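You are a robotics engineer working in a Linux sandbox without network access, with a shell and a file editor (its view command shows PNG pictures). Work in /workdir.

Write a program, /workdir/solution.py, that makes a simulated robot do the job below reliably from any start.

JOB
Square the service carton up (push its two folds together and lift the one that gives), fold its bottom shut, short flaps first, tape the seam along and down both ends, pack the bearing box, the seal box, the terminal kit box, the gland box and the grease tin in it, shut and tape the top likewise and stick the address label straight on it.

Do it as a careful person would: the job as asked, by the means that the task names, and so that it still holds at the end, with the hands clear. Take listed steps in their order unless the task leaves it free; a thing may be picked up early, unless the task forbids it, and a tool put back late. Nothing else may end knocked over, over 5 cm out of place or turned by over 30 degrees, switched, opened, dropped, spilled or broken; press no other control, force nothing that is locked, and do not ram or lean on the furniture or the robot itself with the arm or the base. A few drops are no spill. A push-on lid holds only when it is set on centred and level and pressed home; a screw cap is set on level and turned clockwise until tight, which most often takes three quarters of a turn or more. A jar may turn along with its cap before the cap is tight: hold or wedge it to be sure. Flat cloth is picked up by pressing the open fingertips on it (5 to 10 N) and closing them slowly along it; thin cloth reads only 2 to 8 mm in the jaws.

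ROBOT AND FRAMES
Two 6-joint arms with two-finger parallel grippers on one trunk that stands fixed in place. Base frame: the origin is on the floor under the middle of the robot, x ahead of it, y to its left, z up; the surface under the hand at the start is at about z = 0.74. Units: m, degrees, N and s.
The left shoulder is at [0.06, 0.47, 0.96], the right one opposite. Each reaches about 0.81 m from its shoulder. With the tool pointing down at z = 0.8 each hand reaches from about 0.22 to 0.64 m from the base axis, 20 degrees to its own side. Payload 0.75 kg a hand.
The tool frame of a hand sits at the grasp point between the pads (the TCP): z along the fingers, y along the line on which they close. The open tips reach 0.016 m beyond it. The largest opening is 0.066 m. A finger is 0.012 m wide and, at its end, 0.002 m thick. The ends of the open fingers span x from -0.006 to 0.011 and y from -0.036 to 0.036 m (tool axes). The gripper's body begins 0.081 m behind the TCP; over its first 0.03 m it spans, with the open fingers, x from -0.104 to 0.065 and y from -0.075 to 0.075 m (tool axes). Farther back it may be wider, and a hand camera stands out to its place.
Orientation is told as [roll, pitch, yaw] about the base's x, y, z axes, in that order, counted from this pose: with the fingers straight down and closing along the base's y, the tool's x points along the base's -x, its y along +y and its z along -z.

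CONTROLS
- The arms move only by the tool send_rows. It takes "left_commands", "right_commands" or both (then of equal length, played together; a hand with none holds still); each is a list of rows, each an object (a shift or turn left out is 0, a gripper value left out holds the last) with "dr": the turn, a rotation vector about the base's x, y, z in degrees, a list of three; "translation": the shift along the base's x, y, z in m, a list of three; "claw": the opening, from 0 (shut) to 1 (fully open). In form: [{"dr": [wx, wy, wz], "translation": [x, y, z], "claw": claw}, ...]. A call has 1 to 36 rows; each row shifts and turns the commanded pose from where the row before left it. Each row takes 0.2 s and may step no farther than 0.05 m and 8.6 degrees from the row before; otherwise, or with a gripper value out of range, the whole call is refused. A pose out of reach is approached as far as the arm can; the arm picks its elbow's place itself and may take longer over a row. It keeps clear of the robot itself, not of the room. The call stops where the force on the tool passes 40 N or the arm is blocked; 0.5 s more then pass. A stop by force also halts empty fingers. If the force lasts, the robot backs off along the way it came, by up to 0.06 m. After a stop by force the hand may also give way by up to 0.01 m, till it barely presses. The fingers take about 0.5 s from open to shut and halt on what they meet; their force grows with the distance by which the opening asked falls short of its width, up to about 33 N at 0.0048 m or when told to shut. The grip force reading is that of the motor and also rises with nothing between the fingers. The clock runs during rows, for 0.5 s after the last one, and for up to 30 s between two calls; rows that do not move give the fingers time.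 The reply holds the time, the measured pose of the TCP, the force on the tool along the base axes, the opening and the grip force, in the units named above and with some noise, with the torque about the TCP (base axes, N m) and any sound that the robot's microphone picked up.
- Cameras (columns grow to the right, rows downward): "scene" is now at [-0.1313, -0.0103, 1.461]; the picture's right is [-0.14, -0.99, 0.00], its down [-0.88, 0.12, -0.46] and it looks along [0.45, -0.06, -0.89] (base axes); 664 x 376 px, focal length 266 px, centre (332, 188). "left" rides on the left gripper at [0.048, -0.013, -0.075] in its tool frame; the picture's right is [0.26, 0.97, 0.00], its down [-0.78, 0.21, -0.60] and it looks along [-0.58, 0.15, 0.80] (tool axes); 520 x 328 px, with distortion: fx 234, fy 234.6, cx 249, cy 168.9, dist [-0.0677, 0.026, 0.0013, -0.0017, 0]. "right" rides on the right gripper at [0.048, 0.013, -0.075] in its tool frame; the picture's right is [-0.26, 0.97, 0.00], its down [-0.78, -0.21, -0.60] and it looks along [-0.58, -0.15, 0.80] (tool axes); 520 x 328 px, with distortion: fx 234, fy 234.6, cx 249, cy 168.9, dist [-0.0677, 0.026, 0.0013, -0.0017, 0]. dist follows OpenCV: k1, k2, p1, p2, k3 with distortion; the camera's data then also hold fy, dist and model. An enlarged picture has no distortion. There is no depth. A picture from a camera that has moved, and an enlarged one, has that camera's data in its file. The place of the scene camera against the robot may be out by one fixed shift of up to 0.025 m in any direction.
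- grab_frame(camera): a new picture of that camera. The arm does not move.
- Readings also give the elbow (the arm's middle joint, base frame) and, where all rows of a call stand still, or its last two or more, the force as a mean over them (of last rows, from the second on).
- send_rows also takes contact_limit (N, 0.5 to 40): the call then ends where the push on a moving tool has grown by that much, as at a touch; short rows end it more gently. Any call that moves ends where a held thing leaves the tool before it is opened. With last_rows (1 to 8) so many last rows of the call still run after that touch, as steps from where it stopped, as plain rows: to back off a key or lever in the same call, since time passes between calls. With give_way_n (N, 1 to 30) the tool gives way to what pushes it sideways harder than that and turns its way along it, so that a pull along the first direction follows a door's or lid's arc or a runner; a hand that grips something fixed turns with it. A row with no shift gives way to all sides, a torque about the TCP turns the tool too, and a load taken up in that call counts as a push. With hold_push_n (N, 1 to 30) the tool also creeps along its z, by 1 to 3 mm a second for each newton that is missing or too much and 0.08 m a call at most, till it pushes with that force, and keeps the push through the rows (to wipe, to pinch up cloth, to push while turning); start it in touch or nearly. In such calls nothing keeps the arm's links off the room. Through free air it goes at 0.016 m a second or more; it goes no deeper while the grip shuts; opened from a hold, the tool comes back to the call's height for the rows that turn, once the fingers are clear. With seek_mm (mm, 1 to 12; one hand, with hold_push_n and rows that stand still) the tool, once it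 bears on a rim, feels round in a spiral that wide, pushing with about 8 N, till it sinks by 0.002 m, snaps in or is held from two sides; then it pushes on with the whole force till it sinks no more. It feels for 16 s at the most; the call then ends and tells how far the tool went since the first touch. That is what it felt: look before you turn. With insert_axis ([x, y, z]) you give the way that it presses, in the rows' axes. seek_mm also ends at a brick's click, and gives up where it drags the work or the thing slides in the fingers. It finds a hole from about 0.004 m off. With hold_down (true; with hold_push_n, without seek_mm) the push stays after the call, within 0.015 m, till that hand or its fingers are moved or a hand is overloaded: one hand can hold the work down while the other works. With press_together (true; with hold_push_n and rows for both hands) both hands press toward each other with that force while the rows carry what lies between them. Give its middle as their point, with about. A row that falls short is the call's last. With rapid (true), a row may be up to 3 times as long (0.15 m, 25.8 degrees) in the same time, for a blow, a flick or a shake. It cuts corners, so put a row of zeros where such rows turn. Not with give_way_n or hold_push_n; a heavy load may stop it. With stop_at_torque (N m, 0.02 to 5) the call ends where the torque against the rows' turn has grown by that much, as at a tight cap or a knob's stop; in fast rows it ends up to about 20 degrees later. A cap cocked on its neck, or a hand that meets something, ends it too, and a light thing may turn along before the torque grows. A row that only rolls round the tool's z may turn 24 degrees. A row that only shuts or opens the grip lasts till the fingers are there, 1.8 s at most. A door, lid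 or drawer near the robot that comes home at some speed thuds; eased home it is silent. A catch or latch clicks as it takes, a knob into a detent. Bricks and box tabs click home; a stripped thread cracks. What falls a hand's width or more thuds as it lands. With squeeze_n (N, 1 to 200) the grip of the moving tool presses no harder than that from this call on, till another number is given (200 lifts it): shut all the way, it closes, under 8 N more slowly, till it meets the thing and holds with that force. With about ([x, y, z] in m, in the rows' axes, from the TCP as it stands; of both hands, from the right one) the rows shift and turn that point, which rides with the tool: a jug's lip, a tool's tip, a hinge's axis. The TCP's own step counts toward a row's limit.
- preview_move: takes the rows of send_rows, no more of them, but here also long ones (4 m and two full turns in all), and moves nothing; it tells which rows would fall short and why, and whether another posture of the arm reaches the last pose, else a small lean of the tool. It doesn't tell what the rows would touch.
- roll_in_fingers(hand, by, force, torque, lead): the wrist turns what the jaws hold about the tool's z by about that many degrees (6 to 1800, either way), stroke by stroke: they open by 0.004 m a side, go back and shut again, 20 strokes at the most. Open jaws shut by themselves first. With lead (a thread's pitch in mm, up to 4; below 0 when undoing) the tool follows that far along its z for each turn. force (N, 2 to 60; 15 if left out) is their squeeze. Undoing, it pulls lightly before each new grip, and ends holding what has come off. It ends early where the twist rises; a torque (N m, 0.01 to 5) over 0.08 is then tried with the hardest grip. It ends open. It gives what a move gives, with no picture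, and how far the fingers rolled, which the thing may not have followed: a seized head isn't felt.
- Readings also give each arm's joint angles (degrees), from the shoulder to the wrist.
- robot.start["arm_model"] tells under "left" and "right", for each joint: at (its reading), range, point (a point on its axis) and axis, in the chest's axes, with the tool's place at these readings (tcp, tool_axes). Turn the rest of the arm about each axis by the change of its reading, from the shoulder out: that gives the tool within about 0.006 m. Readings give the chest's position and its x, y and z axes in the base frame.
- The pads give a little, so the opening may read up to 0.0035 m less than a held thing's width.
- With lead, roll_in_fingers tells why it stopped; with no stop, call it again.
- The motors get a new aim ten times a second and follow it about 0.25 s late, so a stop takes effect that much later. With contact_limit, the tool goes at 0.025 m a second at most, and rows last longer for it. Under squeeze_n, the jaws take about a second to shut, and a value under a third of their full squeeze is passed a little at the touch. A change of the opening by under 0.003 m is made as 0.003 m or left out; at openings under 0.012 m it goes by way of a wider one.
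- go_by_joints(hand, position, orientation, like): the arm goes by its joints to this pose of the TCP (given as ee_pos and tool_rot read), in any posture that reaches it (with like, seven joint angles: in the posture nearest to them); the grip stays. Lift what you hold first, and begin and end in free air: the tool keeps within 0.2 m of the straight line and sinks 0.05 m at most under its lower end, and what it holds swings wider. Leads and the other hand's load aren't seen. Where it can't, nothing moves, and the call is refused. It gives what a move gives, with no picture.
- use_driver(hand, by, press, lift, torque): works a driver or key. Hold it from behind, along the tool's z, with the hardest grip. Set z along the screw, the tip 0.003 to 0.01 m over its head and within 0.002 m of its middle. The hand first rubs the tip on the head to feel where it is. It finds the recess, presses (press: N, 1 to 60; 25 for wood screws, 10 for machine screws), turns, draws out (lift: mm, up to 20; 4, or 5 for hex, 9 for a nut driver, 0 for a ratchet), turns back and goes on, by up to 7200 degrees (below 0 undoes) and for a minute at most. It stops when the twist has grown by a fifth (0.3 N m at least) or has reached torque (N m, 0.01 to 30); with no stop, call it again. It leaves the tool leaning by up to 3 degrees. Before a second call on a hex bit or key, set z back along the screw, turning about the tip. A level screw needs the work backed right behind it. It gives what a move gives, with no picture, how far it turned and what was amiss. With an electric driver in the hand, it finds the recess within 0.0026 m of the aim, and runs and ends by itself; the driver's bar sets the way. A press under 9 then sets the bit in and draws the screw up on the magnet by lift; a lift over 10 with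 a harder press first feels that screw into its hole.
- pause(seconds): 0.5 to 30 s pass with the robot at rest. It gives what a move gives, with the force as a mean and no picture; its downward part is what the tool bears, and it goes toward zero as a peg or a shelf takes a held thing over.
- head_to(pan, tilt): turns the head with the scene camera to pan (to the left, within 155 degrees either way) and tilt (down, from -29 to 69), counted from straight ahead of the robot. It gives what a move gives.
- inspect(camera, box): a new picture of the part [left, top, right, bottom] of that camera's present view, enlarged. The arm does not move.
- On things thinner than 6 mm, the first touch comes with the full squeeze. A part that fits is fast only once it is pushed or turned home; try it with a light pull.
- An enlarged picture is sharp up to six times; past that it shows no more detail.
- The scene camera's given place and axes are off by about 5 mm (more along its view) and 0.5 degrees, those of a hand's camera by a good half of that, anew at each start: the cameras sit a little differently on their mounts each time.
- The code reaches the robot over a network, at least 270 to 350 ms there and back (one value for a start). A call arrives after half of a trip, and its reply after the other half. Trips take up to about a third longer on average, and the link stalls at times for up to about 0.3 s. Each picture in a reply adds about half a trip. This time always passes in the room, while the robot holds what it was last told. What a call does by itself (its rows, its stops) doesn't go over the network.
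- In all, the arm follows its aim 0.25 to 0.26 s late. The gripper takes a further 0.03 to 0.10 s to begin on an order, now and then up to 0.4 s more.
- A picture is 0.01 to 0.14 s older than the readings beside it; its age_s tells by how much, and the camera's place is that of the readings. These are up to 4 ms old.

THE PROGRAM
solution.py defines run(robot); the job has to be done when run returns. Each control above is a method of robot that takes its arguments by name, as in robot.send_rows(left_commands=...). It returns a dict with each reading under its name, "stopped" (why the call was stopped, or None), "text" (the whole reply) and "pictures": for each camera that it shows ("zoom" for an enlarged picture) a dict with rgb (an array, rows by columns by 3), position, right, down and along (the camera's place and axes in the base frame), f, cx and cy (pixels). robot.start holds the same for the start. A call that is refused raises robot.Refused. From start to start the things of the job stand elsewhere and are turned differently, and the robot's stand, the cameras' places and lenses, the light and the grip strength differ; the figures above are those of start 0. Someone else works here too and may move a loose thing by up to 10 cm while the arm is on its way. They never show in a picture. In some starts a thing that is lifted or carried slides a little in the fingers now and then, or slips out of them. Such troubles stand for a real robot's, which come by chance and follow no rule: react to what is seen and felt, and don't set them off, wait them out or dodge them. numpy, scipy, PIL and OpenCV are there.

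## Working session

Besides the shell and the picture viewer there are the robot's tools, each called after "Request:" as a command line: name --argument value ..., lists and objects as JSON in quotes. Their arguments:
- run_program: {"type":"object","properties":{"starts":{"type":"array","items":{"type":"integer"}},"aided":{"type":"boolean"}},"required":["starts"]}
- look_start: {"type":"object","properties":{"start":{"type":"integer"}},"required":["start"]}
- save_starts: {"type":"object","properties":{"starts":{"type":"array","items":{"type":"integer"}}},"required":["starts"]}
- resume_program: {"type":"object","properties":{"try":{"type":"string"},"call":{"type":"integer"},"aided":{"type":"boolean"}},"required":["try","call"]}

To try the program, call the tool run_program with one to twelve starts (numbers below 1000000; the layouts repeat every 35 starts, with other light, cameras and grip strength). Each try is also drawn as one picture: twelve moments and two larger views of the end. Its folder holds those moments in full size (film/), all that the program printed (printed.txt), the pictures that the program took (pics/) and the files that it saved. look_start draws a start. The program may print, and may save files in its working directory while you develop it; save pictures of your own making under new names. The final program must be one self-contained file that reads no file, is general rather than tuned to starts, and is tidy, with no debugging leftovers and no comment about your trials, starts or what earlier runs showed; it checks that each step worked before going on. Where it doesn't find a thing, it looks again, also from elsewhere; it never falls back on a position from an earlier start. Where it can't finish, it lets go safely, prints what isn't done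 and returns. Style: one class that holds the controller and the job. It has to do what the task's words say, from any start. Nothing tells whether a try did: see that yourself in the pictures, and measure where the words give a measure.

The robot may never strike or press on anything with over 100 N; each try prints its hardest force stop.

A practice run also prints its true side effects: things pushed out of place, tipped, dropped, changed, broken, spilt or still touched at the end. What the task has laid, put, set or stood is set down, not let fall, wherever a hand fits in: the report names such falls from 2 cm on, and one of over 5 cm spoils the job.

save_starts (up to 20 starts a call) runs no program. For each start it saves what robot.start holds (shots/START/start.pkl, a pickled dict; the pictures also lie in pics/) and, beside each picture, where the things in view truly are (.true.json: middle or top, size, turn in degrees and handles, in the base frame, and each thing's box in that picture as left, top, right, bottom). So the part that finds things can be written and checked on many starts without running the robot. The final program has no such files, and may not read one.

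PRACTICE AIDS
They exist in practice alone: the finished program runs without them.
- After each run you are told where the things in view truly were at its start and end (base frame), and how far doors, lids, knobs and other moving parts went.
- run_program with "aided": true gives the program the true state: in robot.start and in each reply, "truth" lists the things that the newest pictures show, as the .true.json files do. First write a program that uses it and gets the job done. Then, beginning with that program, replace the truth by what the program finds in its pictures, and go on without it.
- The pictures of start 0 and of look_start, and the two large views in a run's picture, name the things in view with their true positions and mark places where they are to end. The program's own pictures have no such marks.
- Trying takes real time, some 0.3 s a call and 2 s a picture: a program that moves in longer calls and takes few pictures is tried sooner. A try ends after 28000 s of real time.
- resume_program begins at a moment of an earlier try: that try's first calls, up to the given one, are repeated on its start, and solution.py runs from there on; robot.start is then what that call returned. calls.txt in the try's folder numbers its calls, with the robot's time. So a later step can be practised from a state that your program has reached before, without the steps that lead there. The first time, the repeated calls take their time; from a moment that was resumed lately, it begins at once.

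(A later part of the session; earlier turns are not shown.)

```bash
cd /workdir; cat src/20_eyes.py; cat src/60_close.py src/70_label.py
```

```text
    # ---- The cameras ----

    def snap(self, camera, box=None):
        """A picture without distortion, with the camera's pose as it reads."""
        reply = self.call('inspect', camera=camera, box=box) if box else self.call('grab_frame', camera=camera)
        picture, = reply['pictures'].values()
        view = dict(camera=camera, rgb=picture['rgb'].astype('f4'), eye=vec(picture['position']),
                    axes=np.c_[picture['right'], picture['down'], picture['along']],
                    focal=vec(picture['f'], picture.get('fy', picture['f'])), centre=vec(picture['cx'], picture['cy']))
        if picture.get('dist') is not None:
            lens = np.r_[np.c_[np.diag(view['focal']), view['centre']], [Z]]
            maps = cv2.initUndistortRectifyMap(lens, vec(picture['dist']), None, lens, view['rgb'].shape[1::-1], cv2.CV_32F)
            view['rgb'] = sample(view['rgb'], np.dstack(maps))
        if camera in HANDS:
            point, rotation = self.read_pose(camera)
            view.update(joints=inverse(camera, (point, rotation), self.bend[camera]),
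                        eye=(view['eye'] - point) @ rotation, axes=rotation.T @ view['axes'])
        return view

    def corrected(self, view):
        camera = view['camera']
        point, rotation = self.true_pose(camera, view['joints']) if camera in HANDS else (ZERO, np.eye(3))
        shift, turn = self.error[camera][2:4] if camera in HANDS else self.error[camera]
        return dict(view, eye=point + rotation @ (view['eye'] + shift), axes=rotation @ spin(turn) @ view['axes'])

    def look(self, camera):
        return self.corrected(self.snap(camera))

    def zoom_box(self, point, radius):
        """The part of the scene camera's view that holds a ball of this radius."""
        view = self.corrected(self.overview)
        size = vec(view['rgb'].shape[1::-1])
        half = size * np.clip(radius * view['focal'][1] / np.linalg.norm(point - view['eye']) / size[1], 1 / 12, .5)
        middle = np.clip(project(view, point), half, size - half)
        return np.r_[middle - half, middle + half].round().astype(int).tolist()

    def zoom(self, point, radius):
        return self.corrected(self.snap('scene', self.zoom_box(point, radius)))

    def search(self, view, shape, likeness, around, half_size, yaws, cell=.003):
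        """The place near `around` at which a shape best covers the pixels of its colour, and how well (up to 1)."""
        height = max(part[:, 2].max() for part in shape)
        xs, ys = (middle + np.arange(-half, half, cell) for middle, half in zip(around, half_size))
        ground = np.dstack([*np.meshgrid(xs, ys, indexing='ij'), np.full((len(xs), len(ys)), BENCH + height)])
        score = np.nan_to_num(likeness(self.balanced(view, sample(view['rgb'], project(view, ground))))).astype('f4')
        half, best = int(max(np.abs(part).max() for part in shape) * 1.3 / cell) + 12, (-1, None)
        for yaw in yaws:
            rays = np.concatenate(placed(shape, (*around[:2], yaw))) - view['eye']
            hits = view['eye'] + rays * (BENCH + height - view['eye'][2]) / rays[:, 2:]
            inside = silhouette((hits[:, :2] - around[:2])[:, ::-1] / cell + half, shape, (2 * half + 1,) * 2)[0]
            border = cv2.dilate(inside, np.ones((7, 7))) - inside
            match = cv2.filter2D(score, -1, inside / inside.sum() - border / border.sum(), borderType=cv2.BORDER_CONSTANT)
            i, j = np.unravel_index(match.argmax(), match.shape)
            best = max(best, (match[i, j], (xs[i], ys[j], yaw)))
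        return vec(best[1]), best[0]

    def balanced(self, view, colours):
        """Colours as multiples of the bench's."""
        seen = sample(view['rgb'], project(view, block(np.arange(.32, .62, .01), np.arange(-.5, .5, .01), [BENCH])))
        seen = seen[seen.max(1) > np.nanmedian(seen.max(1)) / 2]
        tinge = np.ptp(seen, axis=1) / seen.max(1)
        return colours / np.median(seen[tinge <= np.percentile(tinge, 40)], 0)

    def search_print(self, view, item, around, half_size, cell=.002):
        """The place near `around` at which an item's colour and print show best, and how well (up to 1)."""
        xs, ys = (middle + np.arange(-half, half, cell) for middle, half in zip(around, half_size))
        ground = block(xs, ys, [BENCH + item.size[2]]).reshape(len(xs), len(ys), 3)
        colours = np.nan_to_num(self.balanced(view, sample(view['rgb'], project(view, ground))))
        seen, like = colours @ item.tint, item.likeness(colours).astype(float)
        span = np.arange(-(half := int(np.hypot(*item.size[:2]) / 2 / cell)), half + 1) * cell
        candidates = []
        for yaw in range(0, 360, 6):
            points = block(span, span, [0]).reshape(len(span), -1, 3) @ rz(yaw)
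            top = np.all(np.abs(points) < item.size * .47, axis=2)
            top, shades = top / top.sum(), print_shades(item, points)
            own = top * (shades > .5 if item.marks is not BOX_PRINT else shades < .1)
            shades -= (shades * top).sum()
            spread = cv2.filter2D(seen ** 2, -1, top) - cv2.filter2D(seen, -1, top) ** 2 + .002
            match = (cv2.filter2D(seen, -1, shades * top) / np.sqrt(spread * (shades ** 2 * top).sum())
                     * np.minimum(cv2.filter2D(like, -1, own / own.sum()) * 1.4, 1))
            i, j = np.unravel_index(match.argmax(), match.shape)
            candidates.append((match[i, j], xs[i], ys[j], yaw))
        fits = [self.locate_print(view, item, vec(place)) for match, *place in sorted(candidates)[-6:] if match > .5]
        return max(fits, key=lambda fit: fit[1], default=(None, 0))

    def locate_print(self, view, item, place):
        change, match = fit_print(view, item, lambda values: (spot(place + values, item.size[2]), rz(place[2] + values[2])),
                                  vec(.004, .004, 4))
        return place + change, match

    def locate(self, shape, guess, views, tint=WARM, reach=20, doubt=(.02, .02, 5)):
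        place = fit_outline(lambda values: (placed(shape, values), views), vec(guess), vec(doubt), tint, reach)
        return place, max(confirmed(view, placed(shape, place), tint) for view in views)

    def find(self, thing):
        """A thing's place, from the scene camera; None if it is not seen."""
        place, match = self.search(self.look('scene'), thing.patch, thing.likeness, vec(.47, 0), (.33, .7), thing.yaws)
        view = self.zoom(placed([np.concatenate(thing.outline)], place)[0].mean(0), .17)
        place, share = self.locate(thing.outline, place, [view], thing.tint)
        self.drawn(thing.name, [view], placed(thing.outline, place), place, match, share)  #dev
        return place if match > .3 and share > .4 else None

    def side_views(self, hand):
        """Pictures of a hand's side of the bench: first from the head, then from the hand."""
        self.park(hand)
        yield self.zoom(vec(.46, .3 * SIDE[hand], BENCH), .3)
        for x, y in ((.33, .15), (.58, .12), (.58, .42), (.33, .45)):
            target = vec(x, y * SIDE[hand], BENCH)
            self.travel(**{hand: facing(hand, vec(x / 2 + .14, (y / 2 + .2) * SIDE[hand], 1.1), target)}, rest=3)
            yield self.look(hand)
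        self.park(hand)

    def survey(self, hand, wanted):
        """Notes where the things still on a hand's side are, and looks on until the wanted items are among them."""
        items = [item for item in GOODS[hand] + [LABEL] * (hand == LEFT) if item.name not in self.packed]
        around, found = vec(.47, .3 * SIDE[hand], 0), {}
        for count, view in enumerate(self.side_views(hand)):
            for item in items:
                place, match = (None, 0) if item.name in found else self.search_print(view, item, around, (.28, .34))
                if match > .78:
                    found[item.name] = place
                    self.obstacles[item.name] = ((moved(place, y=.026), FEEDER) if item is LABEL else
                                                 (place, item.size, item.size[0] / 2 * (item is TIN)))
                self.seen(item.name, match, place)  #dev
            if count == 0:
                self.survey_tools(hand, view)
            if all(item.name in found or item.name in self.packed for item in wanted):
                return self.places.update(found)
        raise Trouble(' and '.join(f'the {item.name}' for item in wanted if item.name not in found) + ' cannot be seen')

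    def survey_tools(self, hand, view):
        if hand == LEFT:
            place, match = self.search(view, SPARE_ROLL.patch, SPARE_ROLL.likeness, vec(.47, .52), (.2, .2), [0])
            if match > .4:
                self.obstacles[SPARE_ROLL.name] = place, vec(.108, .108, .048), .054
        elif (place := self.find(GUN)) is not None:
            self.obstacles['roll on the gun'] = moved(place, -.105, .06), vec(.11, .11, .058), .055
            self.obstacles[GUN.name] = moved(place, -.142, .02), vec(.31, .05, .055)

    def crowding(self, points, margin):
        """How far things come within this margin of the points; those that have to stay where they are count more."""
        goods = [item.name for hand in HANDS for item in GOODS[hand]]
        return sum(max(0, margin - clearance(points, [obstacle])) * (2 if name in goods else 6)
                   for name, obstacle in self.obstacles.items())

    def free_places(self, wanted, outline, margin, obstacles, xs, ys):
        """Places near the wanted one, those first that keep the outline's points this far from the obstacles."""
        def cost(place):
            gap = clearance(placed([outline], place)[0], obstacles)
            return np.linalg.norm(place - wanted) + 2 * max(0, margin - gap) + 20 * max(0, .008 - gap)

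        return sorted(block(xs, ys, wanted[2:]), key=cost)

    def reach_over(self, hand, thing, waypoint):
        """Brings a hand to `waypoint(place)` over a thing and gives its place, as seen from there."""
        for _ in range(5):
            place = self.find(thing)
            if place is not None:
                self.travel(**{hand: waypoint(place)}, rest=3)
                view = self.look(hand)
                seen, share = self.locate(thing.outline, place, [view], thing.tint, doubt=(.008, .008, 4))
                self.drawn(thing.name, [view], placed(thing.outline, seen), seen, share)  #dev
                if share > .45:
                    return seen
            self.park(hand)
        raise Trouble(f'the {thing.name} is not found')

    def calibration_poses(self, hand, target, count=9):
        """Poses that show the target, with the joints set as differently as may be."""
        poses = [facing(hand, vec(x, target[1] + y * SIDE[hand], z), target, roll)
                 for x, y, z, roll in product((.24, .33, .42, .51), (-.1, .02, .14, .26), (1, 1.1, 1.18), range(0, 360, 45))]
        poses = [pose for pose in poses if self.reachable(hand, pose, 14) and lowest(pose) > .92
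                 and (pose[0] + HULL @ pose[1].T)[:, 0].max() < .6 and np.linalg.norm(pose[0] - target) > .22]
        joints = vec([self.joints(hand, pose) for pose in poses])
        apart = np.linalg.norm((joints[:, None] - joints) * (2, 2, 2, 1, 1.5, .7), axis=2)
        chosen = [np.argmin(np.abs(joints - self.joints(hand, self.goal[hand])).sum(1))]
        while len(chosen) < count:
            chosen.append(apart[chosen].min(0).argmax())
        for i in range(1, count):
            chosen[i:] = sorted(chosen[i:], key=lambda other: apart[chosen[i - 1], other])
        return [poses[i] for i in chosen]

    def fit_errors(self, place, views):
        """Finds the arms' and cameras' errors from pictures of the flat carton."""
        def model(values):
            rows = values.reshape(-1, 3)
            self.error = {LEFT: rows[1:7], RIGHT: rows[7:13], 'scene': rows[13:]}
            return placed(flat_carton(), rows[0]), [self.corrected(view) for view in views]

        guess = np.r_[[place], self.error[LEFT], self.error[RIGHT], self.error['scene']].ravel()
        values = fit_outline(model, guess, np.r_[[(.03, .03, 3)], ARM_DOUBT, ARM_DOUBT, SCENE_DOUBT].ravel(), WARM, 45)
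        shape, views = model(values)
        return values[:3], [confirmed(view, shape, WARM) for view in views]

    # ---- Closing and labelling ----

    def close_front_flap(self):
        """Turns the carton to where both hands reach its short flaps, and bends the front flap upright again."""
        self.find_standing(0, (AJAR, 0), 8)
        self.take_long_flaps()
        self.slide_to(vec(max(.355, self.edge + .065), self.site[1] + .01, -60))
        self.bend_front_flap((10, 20), 2)
        self.leave_long_flaps()
        self.find_standing(0, 0, 6)

    def fold_short_top_flaps(self):
        self.fold_short_flaps(146)
        self.find_standing(90, 0, 5)

    def turn_back(self):
        self.take_long_flaps()
        self.slide_to(self.site)
        self.leave_long_flaps()
        self.find_standing(90, 0, 5)

    def by_label(self, point, yaw, lean, skew):
        """The left hand's waypoint that has the label's near end between its fingertips, the label pointing along `yaw`."""
        rotation = aim(yaw, lean, -90)
        return at(point, spin(rotation[:, 1] * skew) @ rotation)

    def label_grasp(self, place):
        """The lean and skew that have room at the feeder and can also lay the label on the carton."""
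        options = [(-1, None)]
        for lean, skew in product((70, 60, 80, 50), range(-45, 46, 15)):
            way = [self.by_label(spot(moved(place, y=y), FEEDER[2] + up), place[2] + 90, lean, skew)
                   for y, up in ((-.075, 0), (-PINCH, 0), (-.09, .08), (-.015, .12))]
            way += [self.by_label(spot(moved(self.carton, -PINCH, LABEL_W), up), self.carton[2], laying, skew)
                    for up, laying in ((.2, 70), (.11, 50))]
            if all(self.reachable(LEFT, pose) for pose in way):
                cloud = swept(way[:2], .035)
                room = min(clearance(cloud, self.in_the_way(LABEL)), cloud[:, 2].min() - BENCH, .015)
                options.append((room - (abs(lean - 68) + abs(skew)) / 10000, (lean, skew)))
        self.log('label grasp', *max(options))  #dev
        if max(options)[0] < -.005:
            raise Trouble('there is no room to take the label')
        return max(options)[1]

    def take_label(self):
        """Pinches the end that overhangs the feeder, and peels the label off."""
        def pinch(y, up=0.):
            return self.by_label(spot(moved(place, y=y), FEEDER[2] + .001 + up), place[2] + 90, lean, self.label_skew)

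        self.find_standing(90, 90, 3)
        self.survey(LEFT, [LABEL])
        place = self.places[LABEL.name]
        self.travel(facing(LEFT, spot(place + (vec(.2, .4, 0) - place) * .3, .25), spot(place, FEEDER[2])), rest=3)
        place, match = self.locate_print(self.look(LEFT), LABEL, place)
        self.log('label', place, match, self.thing(LABEL.name))  #dev
        if match < .75:
            raise Trouble('the label is not where it was')
        self.flip_wrist(LEFT)
        lean, self.label_skew = self.label_grasp(place)
        self.working_point[LEFT] = TIP
        self.travel(pinch(-.09, .08), claw=.5)
        self.move(pinch(-.075))
        self.settle(LEFT)
        self.move(pinch(-PINCH), speed=.04)
        self.settle(LEFT)
        self.grip(0, LEFT)
        self.note('pinched', self.thing(LABEL.name), at=spot(place, .08), radius=.1)  #dev
        self.move([pinch(.027 - PINCH, .063), pinch(.027 - PINCH, .12)], speed=.03)
        self.note('peeled', self.thing(LABEL.name), at=spot(place, .15), radius=.12)  #dev

    def stick_label(self):
        """The left hand lays it down from its far end, and the right one presses it on all over."""
        def holding(u, up, lean):
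            return self.by_label(spot(moved(self.carton, u - PINCH, w), self.rim + .002 + up), self.carton[2] + turn,
                                 lean, self.label_skew)

        def pressing(u, across, up=0.):
            return self.on_carton(vec(u, LABEL_W + across, self.rim + .002 + up), aim(90, 20, 90), -Z * 5 * (up == 0))

        def dab(*us):
            self.move(right=[pressing(u, across * (-1) ** i, up) for i, u in enumerate(us)
                             for across in (-.028, -.01, .01, .028) for up in (.012, 0, 0, .012)], speed=.04, rows=2)

        w, turn = LABEL_W, 0
        middle = spot(moved(self.carton, 0, w), self.rim + .06)
        self.travel(holding(.014, .085, 70), facing(RIGHT, middle + rz(self.carton[2]) @ vec(.03, -.13, .14), middle), rest=3)
        self.settle(LEFT)
        view, (point, rotation) = self.look(RIGHT), self.pose(LEFT)

        def hanging(values):
            axes = rz(self.carton[2]) @ spin(Y * (40 + values[3])) @ spin(vec(values[4], 0, 0)) @ rz(values[5] - 90)
            return point + rotation @ TIP + values[:3] + axes @ Y * PINCH, axes

        values, match = fit_print(view, LABEL, hanging, vec(.004, .004, .004, 8, 4, 4))
        self.log('hanging', values, match, self.thing(LABEL.name), hanging(values)[0])  #dev
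        if match < .45:
            raise Trouble('the label is not in the fingers')
        if abs(values[5]) > 4:
            turn, w = -values[5], w - values[:3] @ rz(self.carton[2]) @ Y - PINCH * np.radians(-values[5])
        self.move([holding(.014, .05, 70), holding(.004, .025, 60), holding(0, .009, 50)], speed=.025)
        self.note('laid', self.thing(LABEL.name), radius=.12)  #dev
        self.travel(right=pressing(.047, 0, .04), claw=0)
        self.move(right=pressing(.047, 0, .012))
        self.settle(RIGHT)
        dab(.047, .028)
        self.move(right=[pressing(.028, 0, .012), pressing(.028, 0)], speed=.04, rows=2)
        self.note('rubbed', self.thing(LABEL.name), radius=.12)  #dev
        self.grip(.2, LEFT)
        self.move([holding(-.03, .011, 50), holding(-.06, .03, 50)], speed=.02)
        self.note('left', self.thing(LABEL.name), radius=.12)  #dev
        self.move(holding(-.06, .1, 50))
        self.flip_wrist(LEFT)
        self.move(right=pressing(.028, 0, .012), speed=.04)
        dab(.01, -.01, -.028, -.047)
        self.shift(right=Z * .06)
        self.find_standing(90, 90, 3)
        place, match = self.locate_print(self.look(RIGHT), LABEL._replace(size=LABEL.size * (1, 1, 0) + Z * (self.rim + .002)),
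                                         moved(self.carton, 0, LABEL_W) - Z * 90)
        self.note('stuck', place, match, self.thing(LABEL.name), radius=.12)  #dev
```

```bash
cd /workdir; cat src/30_erect.py
```

```text
    # ---- The carton ----

    def on_carton(self, point, rotation, force=ZERO, offset=TIP):
        """A waypoint given in the carton's axes."""
        turn = rz(self.carton[2])
        return at(spot(self.carton) + turn @ point, turn @ rotation, turn @ force, offset)

    def on_flap(self, wall, angle, rotation, radius=.06, gap=.005, push=0., aside=ZERO, offset=TIP):
        """A waypoint off the outer face of an upper flap that is folded in by `angle`."""
        c, s = cos_sin(angle)
        normal = wall * c + Z * s
        point = crease(wall, self.rim) + (Z * c - wall * s) * radius + normal * gap + aside
        return self.on_carton(point, rotation, -normal * push, offset)

    def carton_point(self, hand, offset=TIP):
        """Where a point of the tool is, in the carton's axes."""
        point, rotation = self.pose(hand)
        return (point + rotation @ offset - spot(self.carton)) @ rz(self.carton[2])

    def stretched(self, hand):
        return shifted(self.true_pose(hand, vec(0, -35, 135, 0, 20 * self.bend[hand], 0)))

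    def lookout(self, hand):
        if self.bend[hand] < 0:
            return self.stretched(hand)
        return facing(hand, vec(.27, .33 * SIDE[hand], 1.17), spot(self.site, .08))

    def park(self, *hands):
        self.travel(**{hand: self.lookout(hand) for hand in hands or HANDS}, claw=1)

    def flip_wrist(self, hand):
        self.travel(**{hand: self.stretched(hand)})
        self.bend[hand] *= -1
        self.restart_arm(hand, self.stretched(hand))

    def find_carton(self, shape, guess, doubt, hands=HANDS):
        """Updates the carton's place from the lookouts, and gives the values that set its shape.

        The hands' cameras are the surer ones, so the scene camera's error is tuned along with it.
        """
        def model(values):
            self.error['scene'] = values[-6:].reshape(2, 3)
            return placed(shape(values[3:-6]), values), [self.corrected(view) for view in views]

        self.park(*hands)
        scene_error = self.error['scene']
        for reach in (20, 35):
            views = [self.snap('scene', self.zoom_box(spot(self.carton, .1), .22)), *map(self.snap, hands)]
            values = fit_outline(model, np.r_[self.carton, guess, scene_error.ravel()],
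                                 np.r_[.02, .02, 6, doubt, SCENE_DOUBT.ravel() * .4], WARM, reach)
            outline, views = model(values)
            shares = sorted(confirmed(view, outline, WARM) for view in views)
            self.drawn('carton', views, outline, values[:-6], shares)  #dev
            if shares[1] > .35:
                self.carton, self.shape = values[:3], shape(values[3:-6])
                return values[3:-6]
            self.error['scene'] = scene_error
            self.carton = self.search(self.look('scene'), shape(guess), tan, self.carton, (.2, .2),
                                      self.carton[2] + np.arange(-40, 41, 4))[0]
        raise Trouble('the carton is not seen as it should be')

    def find_again(self):
        self.find_carton(lambda _: self.shape, [], [])

    def find_standing(self, short, long, doubt=12, hands=HANDS):
        self.flaps = self.find_carton(lambda flaps: standing_carton(self.rim, flaps),
                                      np.r_[short, short, np.broadcast_to(long, 2)], [doubt] * 4, hands)

    def bulk(self):
        """The carton as an obstacle."""
        corners = np.concatenate(self.shape)
        return moved(self.carton, *(corners.min(0) + corners.max(0))[:2] / 2), np.r_[np.ptp(corners, axis=0)[:2], corners[:, 2].max()]

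    def lies_flat(self):
        return self.bulk()[1][2] < .02

    def find_flat(self):
        self.overview = self.snap('scene')
        place, match = self.search(self.corrected(self.overview), flat_carton(), tan, vec(.45, 0), (.35, .6),
                                   range(-135, -44, 3), .004)
        self.log('flat', place, match)  #dev
        if match < .4:
            raise Trouble('the flat carton is not in sight')
        return place

    def find_edge(self):
        """The bench's front edge, where its light top ends."""
        view, xs = self.corrected(self.overview), np.arange(.37, .19, -.004)
        rows = sample(view['rgb'], project(view, block(xs, np.arange(-.55, .55, .01), [BENCH]).reshape(len(xs), -1, 3)))
        light = np.nanpercentile(rows.mean(2), 60, axis=1)
        return next((x for x, here in zip(xs, light) if here < .85 * light[0]), xs[-1])

    def calibrate(self):
        """Learns the arms' and the cameras' errors from pictures of the flat carton."""
        for hand in HANDS:
            self.restart_arm(hand, at(vec(.25, .45 * SIDE[hand], 1.08), aim(-30 * SIDE[hand], 15)))
        self.call('head_to', pan=0, tilt=55)
        place = self.find_flat()
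        middle = placed([vec([[.085, 0, .01]])], place)[0][0]
        views = [self.snap('scene', self.zoom_box(middle, .2))]
        for hand in HANDS:
            for pose in self.calibration_poses(hand, middle):
                self.travel(**{hand: pose}, claw=1, rest=3)
                views.append(self.snap(hand))
            self.park(hand)
        self.carton, shares = self.fit_errors(place, views)
        self.edge = self.find_edge()
        self.log('calibrated', self.carton, self.edge, np.round(shares, 2), self.error)  #dev
        if shares[0] < .4 or np.median(shares) < .5:
            raise Trouble('the pictures of the flat carton do not agree')

    def backing(self, point, lean=8, force=ZERO):
        """The left hand's waypoint that has its shut fingers behind the left fold."""
        skew = (-86 - self.carton[2]) * (lean - 8) / 44
        return self.on_carton(point, spin(X * max(0, 16 - lean / 2)) @ aim(skew, lean), force)

    def squaring(self, stop, fold, angle, force, slid=0., lean=8, height=0., press=0., gap=0.):
        """Both hands' waypoints when the carton has opened by `angle`, from where they met its two folds."""
        push, up_wall = -unit(X * .41 + swing(angle)) * force, vec(1 / np.tan(np.radians(angle)), 0, 1) * height
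        return (self.backing(stop + X * (slid - gap) + up_wall, lean, -push * X * (gap == 0) - Z * 8 * (height == 0)),
                self.on_carton(fold + X * slid + swing(angle), aim(180, 20, 90), push - Z * press, PUSHING_PAD))

    def squaring_stages(self, slide):
        """On the way the carton is slid to the right, so that the left hand can lean away from the rising wall."""
        room = max(slide, .11)
        return [(42, 5), (48, 4, .01, 10, .003), (54, 4, .04, 18, .004), (64, 3, .08, 31, .007), (77, 3, .11, 44, .009),
                (86, 3, room, 52, .01), (88, 2.5, room, 52, .01, 12), (88, 2.5, room, 52, .015, 12, .012),
                (88, 2.5, room, 38, .07, 12, .012), (88, 2.5, room, 38, .07, 12), (88, 2.5, room, 38, .07),
                (88, 2.5, slide, 38, .07), (102, 2.5, slide, 38, .07), (102, 1, slide, 38, .07, 7)]

    def plan_squaring(self):
        """The best line to push the folds along and the way to slide the carton, with their cost and the space they take."""
        plans, least = [], np.clip(self.carton[1] + .045, .02, .17)
        for line, slide in product((0, -.018, .018, -.036, .036), (least, min(least + .035, .17))):
            ways = list(zip(*(self.squaring(vec(-.13, line, 0), vec(.3, line, 0), *stage)
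                              for stage in [(2, 0), *self.squaring_stages(slide)[1::2]])))
            wall = block([slide - .124], np.arange(-.136, .137, .017), np.arange(0, .125, .015))
            wall[:, 0] -= wall[:, 2] * 1.07
            space = np.r_[swept(ways[0], 0), swept(ways[1], .04), placed([wall], self.carton)[0]]
            strain = sum(max(self.strain(hand, pose) for pose in way) for hand, way in zip(HANDS, ways))
            strain += max(0, self.carton[2] + 82) / 100 + max(0, slide - self.carton[1] - .11)      # in standing it up
            cost = self.crowding(space, .012) + strain + (abs(line) + slide - least) / 10
            plans.append(Plan(cost, line, slide, space))
        return min(plans, key=lambda plan: plan.cost)

    def place_for_squaring(self):
        """Where the flat carton is best squared up: where it lies, unless that is cramped."""
        def cost(place):
            self.carton = place
            rim = placed([block(np.linspace(-.122, .292, 20), np.linspace(-.137, .137, 14), [0])], place)[0]
            return self.plan_squaring().cost + self.crowding(rim, .008) + .02 + np.linalg.norm((place - start) * (1, 1, .002)) / 5

        start, best = self.carton, self.plan_squaring().cost
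        places = block(np.maximum(start[0] - vec(0, .03, .06), self.edge + .11), start[1] + vec(-.03, 0, .025, .05), (start[2], -90))
        costs = [cost(place) for place in places] if best > .035 else [best]
        self.carton = start
        return places[np.argmin(costs)] if min(costs) < best else start

    def drag_flat(self, end):
        """Slides the flat carton under one fingertip of each hand."""
        def on_top(place, height=0.):
            turn = rz(place[2])
            return [at(spot(place, .009 + height) + turn @ vec(.06 - .14 * SIDE[hand], -.03, 0),
                       turn @ aim(90 - 90 * SIDE[hand], 20, -90 * SIDE[hand]), -Z * 6 * (height == 0)) for hand in HANDS]

        self.travel(*on_top(self.carton, .08), claw=0)
        self.move(*on_top(self.carton, .015), speed=.06)
        self.settle(*HANDS)
        self.move(*on_top(self.carton), rows=4)
        self.move(*on_top(end), speed=.02, turning=8)
        self.settle(*HANDS, rounds=1, along=(X, Y))
        self.move(*on_top(end, .08), speed=.05)
        self.carton = end
        self.find_again()

    def make_room(self):
        """Chooses where the work is to be done, and moves aside the goods that lie in its way."""
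        for _ in range(8):
            self.survey(LEFT, GOODS[LEFT] + [LABEL])
            self.survey(RIGHT, GOODS[RIGHT])
            self.site = min(block([np.clip(self.edge + .1, SITE[0], .4)], (-.05, -.04, -.03, -.02), SITE[2:]),
                            key=lambda site: self.crowding(spot(site)[None], SWEEP + .004) + abs(site[1] - SITE[1]))
            spaces = [(spot(self.site)[None], SWEEP)]
            if self.lies_flat():
                if (place := self.place_for_squaring()) is not self.carton:
                    self.log('drag', self.carton, place)  #dev
                    self.drag_flat(place)
                    continue
                _, self.push_line, self.slide, space = self.plan_squaring()
                self.log('plan', self.push_line, self.slide, {k: c for k, o in self.obstacles.items() if (c := clearance(space, [o])) < .02})  #dev
                spaces.append((space, .004))
            goods = [(hand, item) for hand in HANDS for item in GOODS[hand]
                     if any(clearance(points, [self.obstacles[item.name]]) < margin for points, margin in spaces)]
            self.log('site', self.site, [item.name for _, item in goods])  #dev
            if not goods:
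                return
            self.put_aside(*goods[0])
        raise Trouble('there is no room for the carton')

    def square_up(self):
        """Pushes the two folds together, lifts the right one and takes it well past square, as the card springs back."""
        def beside_folds(height):
            return [shifted(pose, Z * height)
                    for pose in self.squaring(vec(-.13, self.push_line, 0), vec(.3, self.push_line, 0), 2, 0)]

        def opened(*stage):
            return self.squaring(stop, fold, *stage)

        def corner(angle, force=0., press=0.):
            return self.on_carton(fold + swing(angle) + vec(self.slide + .004, 0, -.002), spin(X * 20) @ aim(180, 6, 90),
                                  -X * force - Z * press, vec(0, -OPENING / 2, .016))

        def span():
            return np.linalg.norm(self.carton_point(RIGHT, PUSHING_PAD) - self.carton_point(LEFT))

        self.travel(*beside_folds(.09), claw={LEFT: 1, RIGHT: .6}, rest=3)
        views = [self.look(hand) for hand in HANDS]
        self.carton, share = self.locate(self.shape, self.carton, views, doubt=(.005, .005, 1))
        self.drawn('carton', views, placed(self.shape, self.carton), self.carton, share)  #dev
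        if share < .4:
            raise Trouble('the flat carton has been moved')
        u = rz(self.carton[2]) @ X
        self.move(*beside_folds(.08), claw={LEFT: 0}, rest=3)
        self.settle(*HANDS)
        self.lower(*HANDS, by=.055)
        self.settle(*HANDS)
        self.lower(*HANDS, by=.015)
        self.feel(*HANDS)
        beside, stop = self.goal[RIGHT], self.carton_point(LEFT)
        self.log('bench', stop, self.carton_point(RIGHT, PUSHING_PAD))  #dev
        if max(stop[2], self.carton_point(RIGHT, PUSHING_PAD)[2]) > .006:
            raise Trouble('the fingers have not got down to the bench')
        for hover in (.009, .0105, .0075, .009, .012, .006):
            self.move(self.backing(stop, force=-Z * 5), shifted(beside, Z * hover))
            self.settle(RIGHT)
            for _ in range(14):
                self.shift(right=-u * .004, speed=.03)
                self.settle(RIGHT, rounds=1, along=(Y, Z))
                if self.lag(RIGHT) @ u < -.006:
                    break
            stop, fold = self.carton_point(LEFT), self.carton_point(RIGHT, PUSHING_PAD)
            self.move(*opened(2, 16), rows=4, sliding=0)
            flat = span()
            self.note('pushed', stop, fold, flat, picture=False)  #dev
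            for angle, force in ((6, 18), (13, 15), (20, 11), (30, 7)):
                self.move(*opened(angle, force), rows=4, speed=.05)
            self.note('angle', angle, span() - flat, self.carton_point(RIGHT, PUSHING_PAD) - fold - swing(angle))  #dev
            if -.017 < span() - flat < -.006:
                break
            self.move(*opened(2, 6), speed=.05)
            self.move(right=shifted(beside, Z * .03))
        else:
            raise Trouble('the carton does not open')
        for stage in self.squaring_stages(self.slide):
            self.move(*opened(*stage), rows=4, speed=.05)
            if stage[0] in (64, 86, 102): self.note('open', stage[0])  #dev
        self.move(right=corner(103, 1, 8), claw=1, rows=3)
        self.shift(left=Z * .06 - u * .14)
        self.move(right=[corner(110, 1, 5), corner(120, 0, 4), corner(130, 0, 4), corner(137, 0, 5)], rows=3, speed=.05)
        self.call('pause', seconds=5)
        self.note('over')  #dev
        self.move(right=[corner(angle) for angle in (127, 117, 107, 97)], speed=.06)
        self.shift(right=u * .02 + Z * .03)
        self.shift(right=u * .06 + Z * .05)
        self.carton = moved(self.carton, self.slide)
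        self.slant, = self.find_carton(lambda slant: lying_carton(ON_ITS_SIDE, *slant), [8], [10])
        if abs(self.slant) > 30:
            raise Trouble('the carton has not stayed open')

    def tip_up(self, half, upright, lean, above, spread):
        """Takes the lying carton by the two upright flaps that point at the robot, and stands it on its far end.

        The hands lean by `lean` and grip `above` the middle. They spread the flaps on the way, to spare the wrists.
        """
        start = self.carton

        def holding(hand, tip, lift=0., back=0., slant=0.):
            c, s = cos_sin(tip)
            along, body = spin(Y * slant) @ Z, spin(-X * tip)
            flap, toward = (spin(along * SIDE[hand] * -np.interp(tip, (30, 80), (first, spread))) @ -Y
                            for first in (0, 7 * (hand == LEFT)))
            fingers = -toward * cos_sin(lean)[1] - along * cos_sin(lean)[0]
            across = unit(np.cross(along, fingers))
            point = vec((.002 - half[0]) * SIDE[hand], .09 - half[1], 0) + flap * .059 + along * above - fingers * back
            middle = vec(np.radians(slant) * half[2], 0, half[2] * c + half[1] * s + lift)
            place = start + (upright - start) * (min(1, tip / 35), min(1, tip / 35), tip / 90)
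            return at(spot(place) + rz(place[2]) @ (middle + body @ point),
                      rz(place[2]) @ body @ np.c_[np.cross(across, fingers), across, fingers])

        def both(*stages, **options):
            self.move(*([holding(hand, *stage) for stage in stages] for hand in HANDS), **options)

        self.travel(*(holding(hand, 0, .03, .07, self.slant) for hand in HANDS), claw=.8)
        both((0, 0, .06, self.slant))
        self.settle(*HANDS)
        both((0, 0, 0, self.slant), speed=.06)
        self.settle(*HANDS)
        self.grip(0, *HANDS)
        self.note('gripped', self.opening(LEFT), self.opening(RIGHT))  #dev
        self.load = dict.fromkeys(HANDS, (.6, ZERO))
        both((0, .04), speed=.08)
        both((15, .04), (30, .04), (45, .04), (60, .03), (75, .025), (90, .02), turning=30)
        self.load = dict.fromkeys(HANDS, (0, ZERO))
        self.note('stood', self.opening(LEFT), self.opening(RIGHT))  #dev
        both((90, 0), speed=.04)
        self.feel(*HANDS, lag=.003)
        self.grip(.5, *HANDS)
        for out, up in ((spread / 1300, .035), (.05, .02)):
            self.shift(vec(0, out, up), vec(0, -out, up))
        self.carton, self.slant = upright, 0

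    def stand_up(self):
        """Stands the open carton bottom up on its top flaps."""
        self.tip_up(ON_ITS_SIDE, vec(max(self.site[0] - .015, self.edge + .1), self.site[1] + .015, -90), 62, .04, 40)
        self.find_standing(-15, 0)

    def fold_short_flaps(self, deepest):
        """Folds both at once, and holds them far past square until their creases have set."""
        def flaps(angle, push=0.):
            lean = np.interp(angle, (0, 60, 90, 145), (8, 20, 28, 18))
            radius = np.interp(angle, (-45, -20, 0, 30, 60), (.095, .072, .06, .056, .054))     # keeps the carton down
            return [self.on_flap(-X * SIDE[hand], angle, aim(90 - 90 * SIDE[hand], lean), radius, push=push) for hand in HANDS]

        self.travel(*(shifted(waypoint, Z * .06) for waypoint in flaps(-45)), claw=1)
        self.move(*flaps(-45))
        self.settle(*HANDS)
        for angle in (-30, -15, 0, 15, 30, 45, 60, 75, 90, 105, 120, (120 + deepest) / 2, deepest):
            self.move(*flaps(angle, np.interp(angle, (-30, 0, 90, 145), (0, 2.5, 3, 4.5))), speed=.05, rows=2)
            if angle in (90, 120): self.note('short', angle)  #dev
            if angle > 50:
                self.settle(*HANDS, along=[Y])      # the grippers only just pass between the long flaps
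        self.call('pause', seconds=20)
        self.note('short')  #dev
        for angle in (120, 90, 70, 50):
            self.move(*flaps(angle, 2 * (angle > 90)), speed=.08)
        self.shift(vec(0, .04, .07), vec(0, -.04, .07))

    def fold_short_bottom_flaps(self):
        self.fold_short_flaps(146)
        self.find_standing(90, 0, 5)

    def turn_lengthwise(self):
        """Takes the carton by its front flap and turns it till the seam points away from the robot."""
        def holding(share, lift=0.):
            place = self.carton + (self.site - self.carton) * share
            return at(spot(place, self.rim + .056 + lift) - rz(place[2]) @ Y * HALF_CARTON[1], aim(place[2], -15 * (1 - share)))

        self.travel(right=holding(0, .05), claw=.7)
        self.settle(RIGHT)
        self.move(right=holding(0), speed=.06)
        self.grip(0, RIGHT)
        self.move(right=[holding(share, .005) for share in np.linspace(0, 1, 7)] + [holding(1)], turning=25)
        self.grip(.6, RIGHT)
        self.move(right=holding(1, .06))
        self.carton = self.site
        self.find_standing(90, 0, 5)

    def fold_long_flaps(self):
        """Folds one after the other, each while the other hand backs the carton up.

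        A short flap that stands a little high jams one of them, until the other one has pressed it down.
        """
        rotations = {LEFT: aim(-90, 55), RIGHT: aim(90, 45)}

        def flap(hand, angle, radius=.066, gap=.004, push=0.):
            return self.on_flap(Y * SIDE[hand], angle, rotations[hand], radius, gap, push)

        def fold(hand, other, height):
            self.move(**{hand: flap(hand, 0, gap=.02), other: flap(other, 0, height, .022)})
            self.settle(*HANDS)
            for angle, push in ((0, 0), (15, 6), (30, 6), (50, 5), (70, 4), (86, 4)):
                self.move(**{hand: flap(hand, angle, push=push), other: flap(other, 0, height, .003, push * cos_sin(angle)[0])},
                          speed=.04, rows=3)
                if angle in (30, 86): self.note('long', angle)  #dev
                if np.linalg.norm(self.lag(hand)) > .018:
                    break
            self.move(**{hand: [flap(hand, angle * share) for share in (.8, .45)] + [flap(hand, 0, gap=.02)],
                         other: flap(other, 0, height, .022)})
            return angle > 80

        self.travel(flap(LEFT, 0, .1, .06), flap(RIGHT, 0, .11, .06))
        folded = fold(LEFT, RIGHT, .025 if self.rim == RIM_ON_FLAPS else -.012)
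        if not (fold(RIGHT, LEFT, -.012) and (folded or fold(LEFT, RIGHT, -.012))):
            raise Trouble('a long flap is jammed')
        self.move(flap(LEFT, 0, .1, .04), flap(RIGHT, 0, .1, .04), speed=.1)
        self.find_standing(90, 48)

    def hold_flaps(self):
        """Brings both long flaps down and leaves the left hand's fingers on them, one on each."""
        def left(angle, gap=.008, push=0.):
            return self.on_flap(Y, angle, aim(0, 40), .06, gap, push, vec(-.03, -OPENING / 2, 0))

        def right(angle, radius=.06, gap=.008, push=0.):
            return self.on_flap(-Y, angle, aim(90, 45), radius, gap, push, X * .07)

        self.travel(shifted(left(45, .04), Z * .03), right(0, .1, .03), claw={LEFT: 1, RIGHT: .4})
        self.move(left(45, .04), right(45, gap=.02))
        self.settle(*HANDS)
        self.move(right=[right(angle, push=(angle - 30) / 10) for angle in (45, 60, 75, 90)], speed=.05)
        self.move([left(angle, push=(angle - 30) / 6) for angle in (45, 60, 75, 90)], speed=.05)
        self.move(right=[right(90, gap=.03), right(0, .1, .06)])
        self.settle(LEFT, along=[Y])
        self.note('held', self.carton_point(LEFT))  #dev
        self.find_standing(90, 90, 3, [RIGHT])
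```

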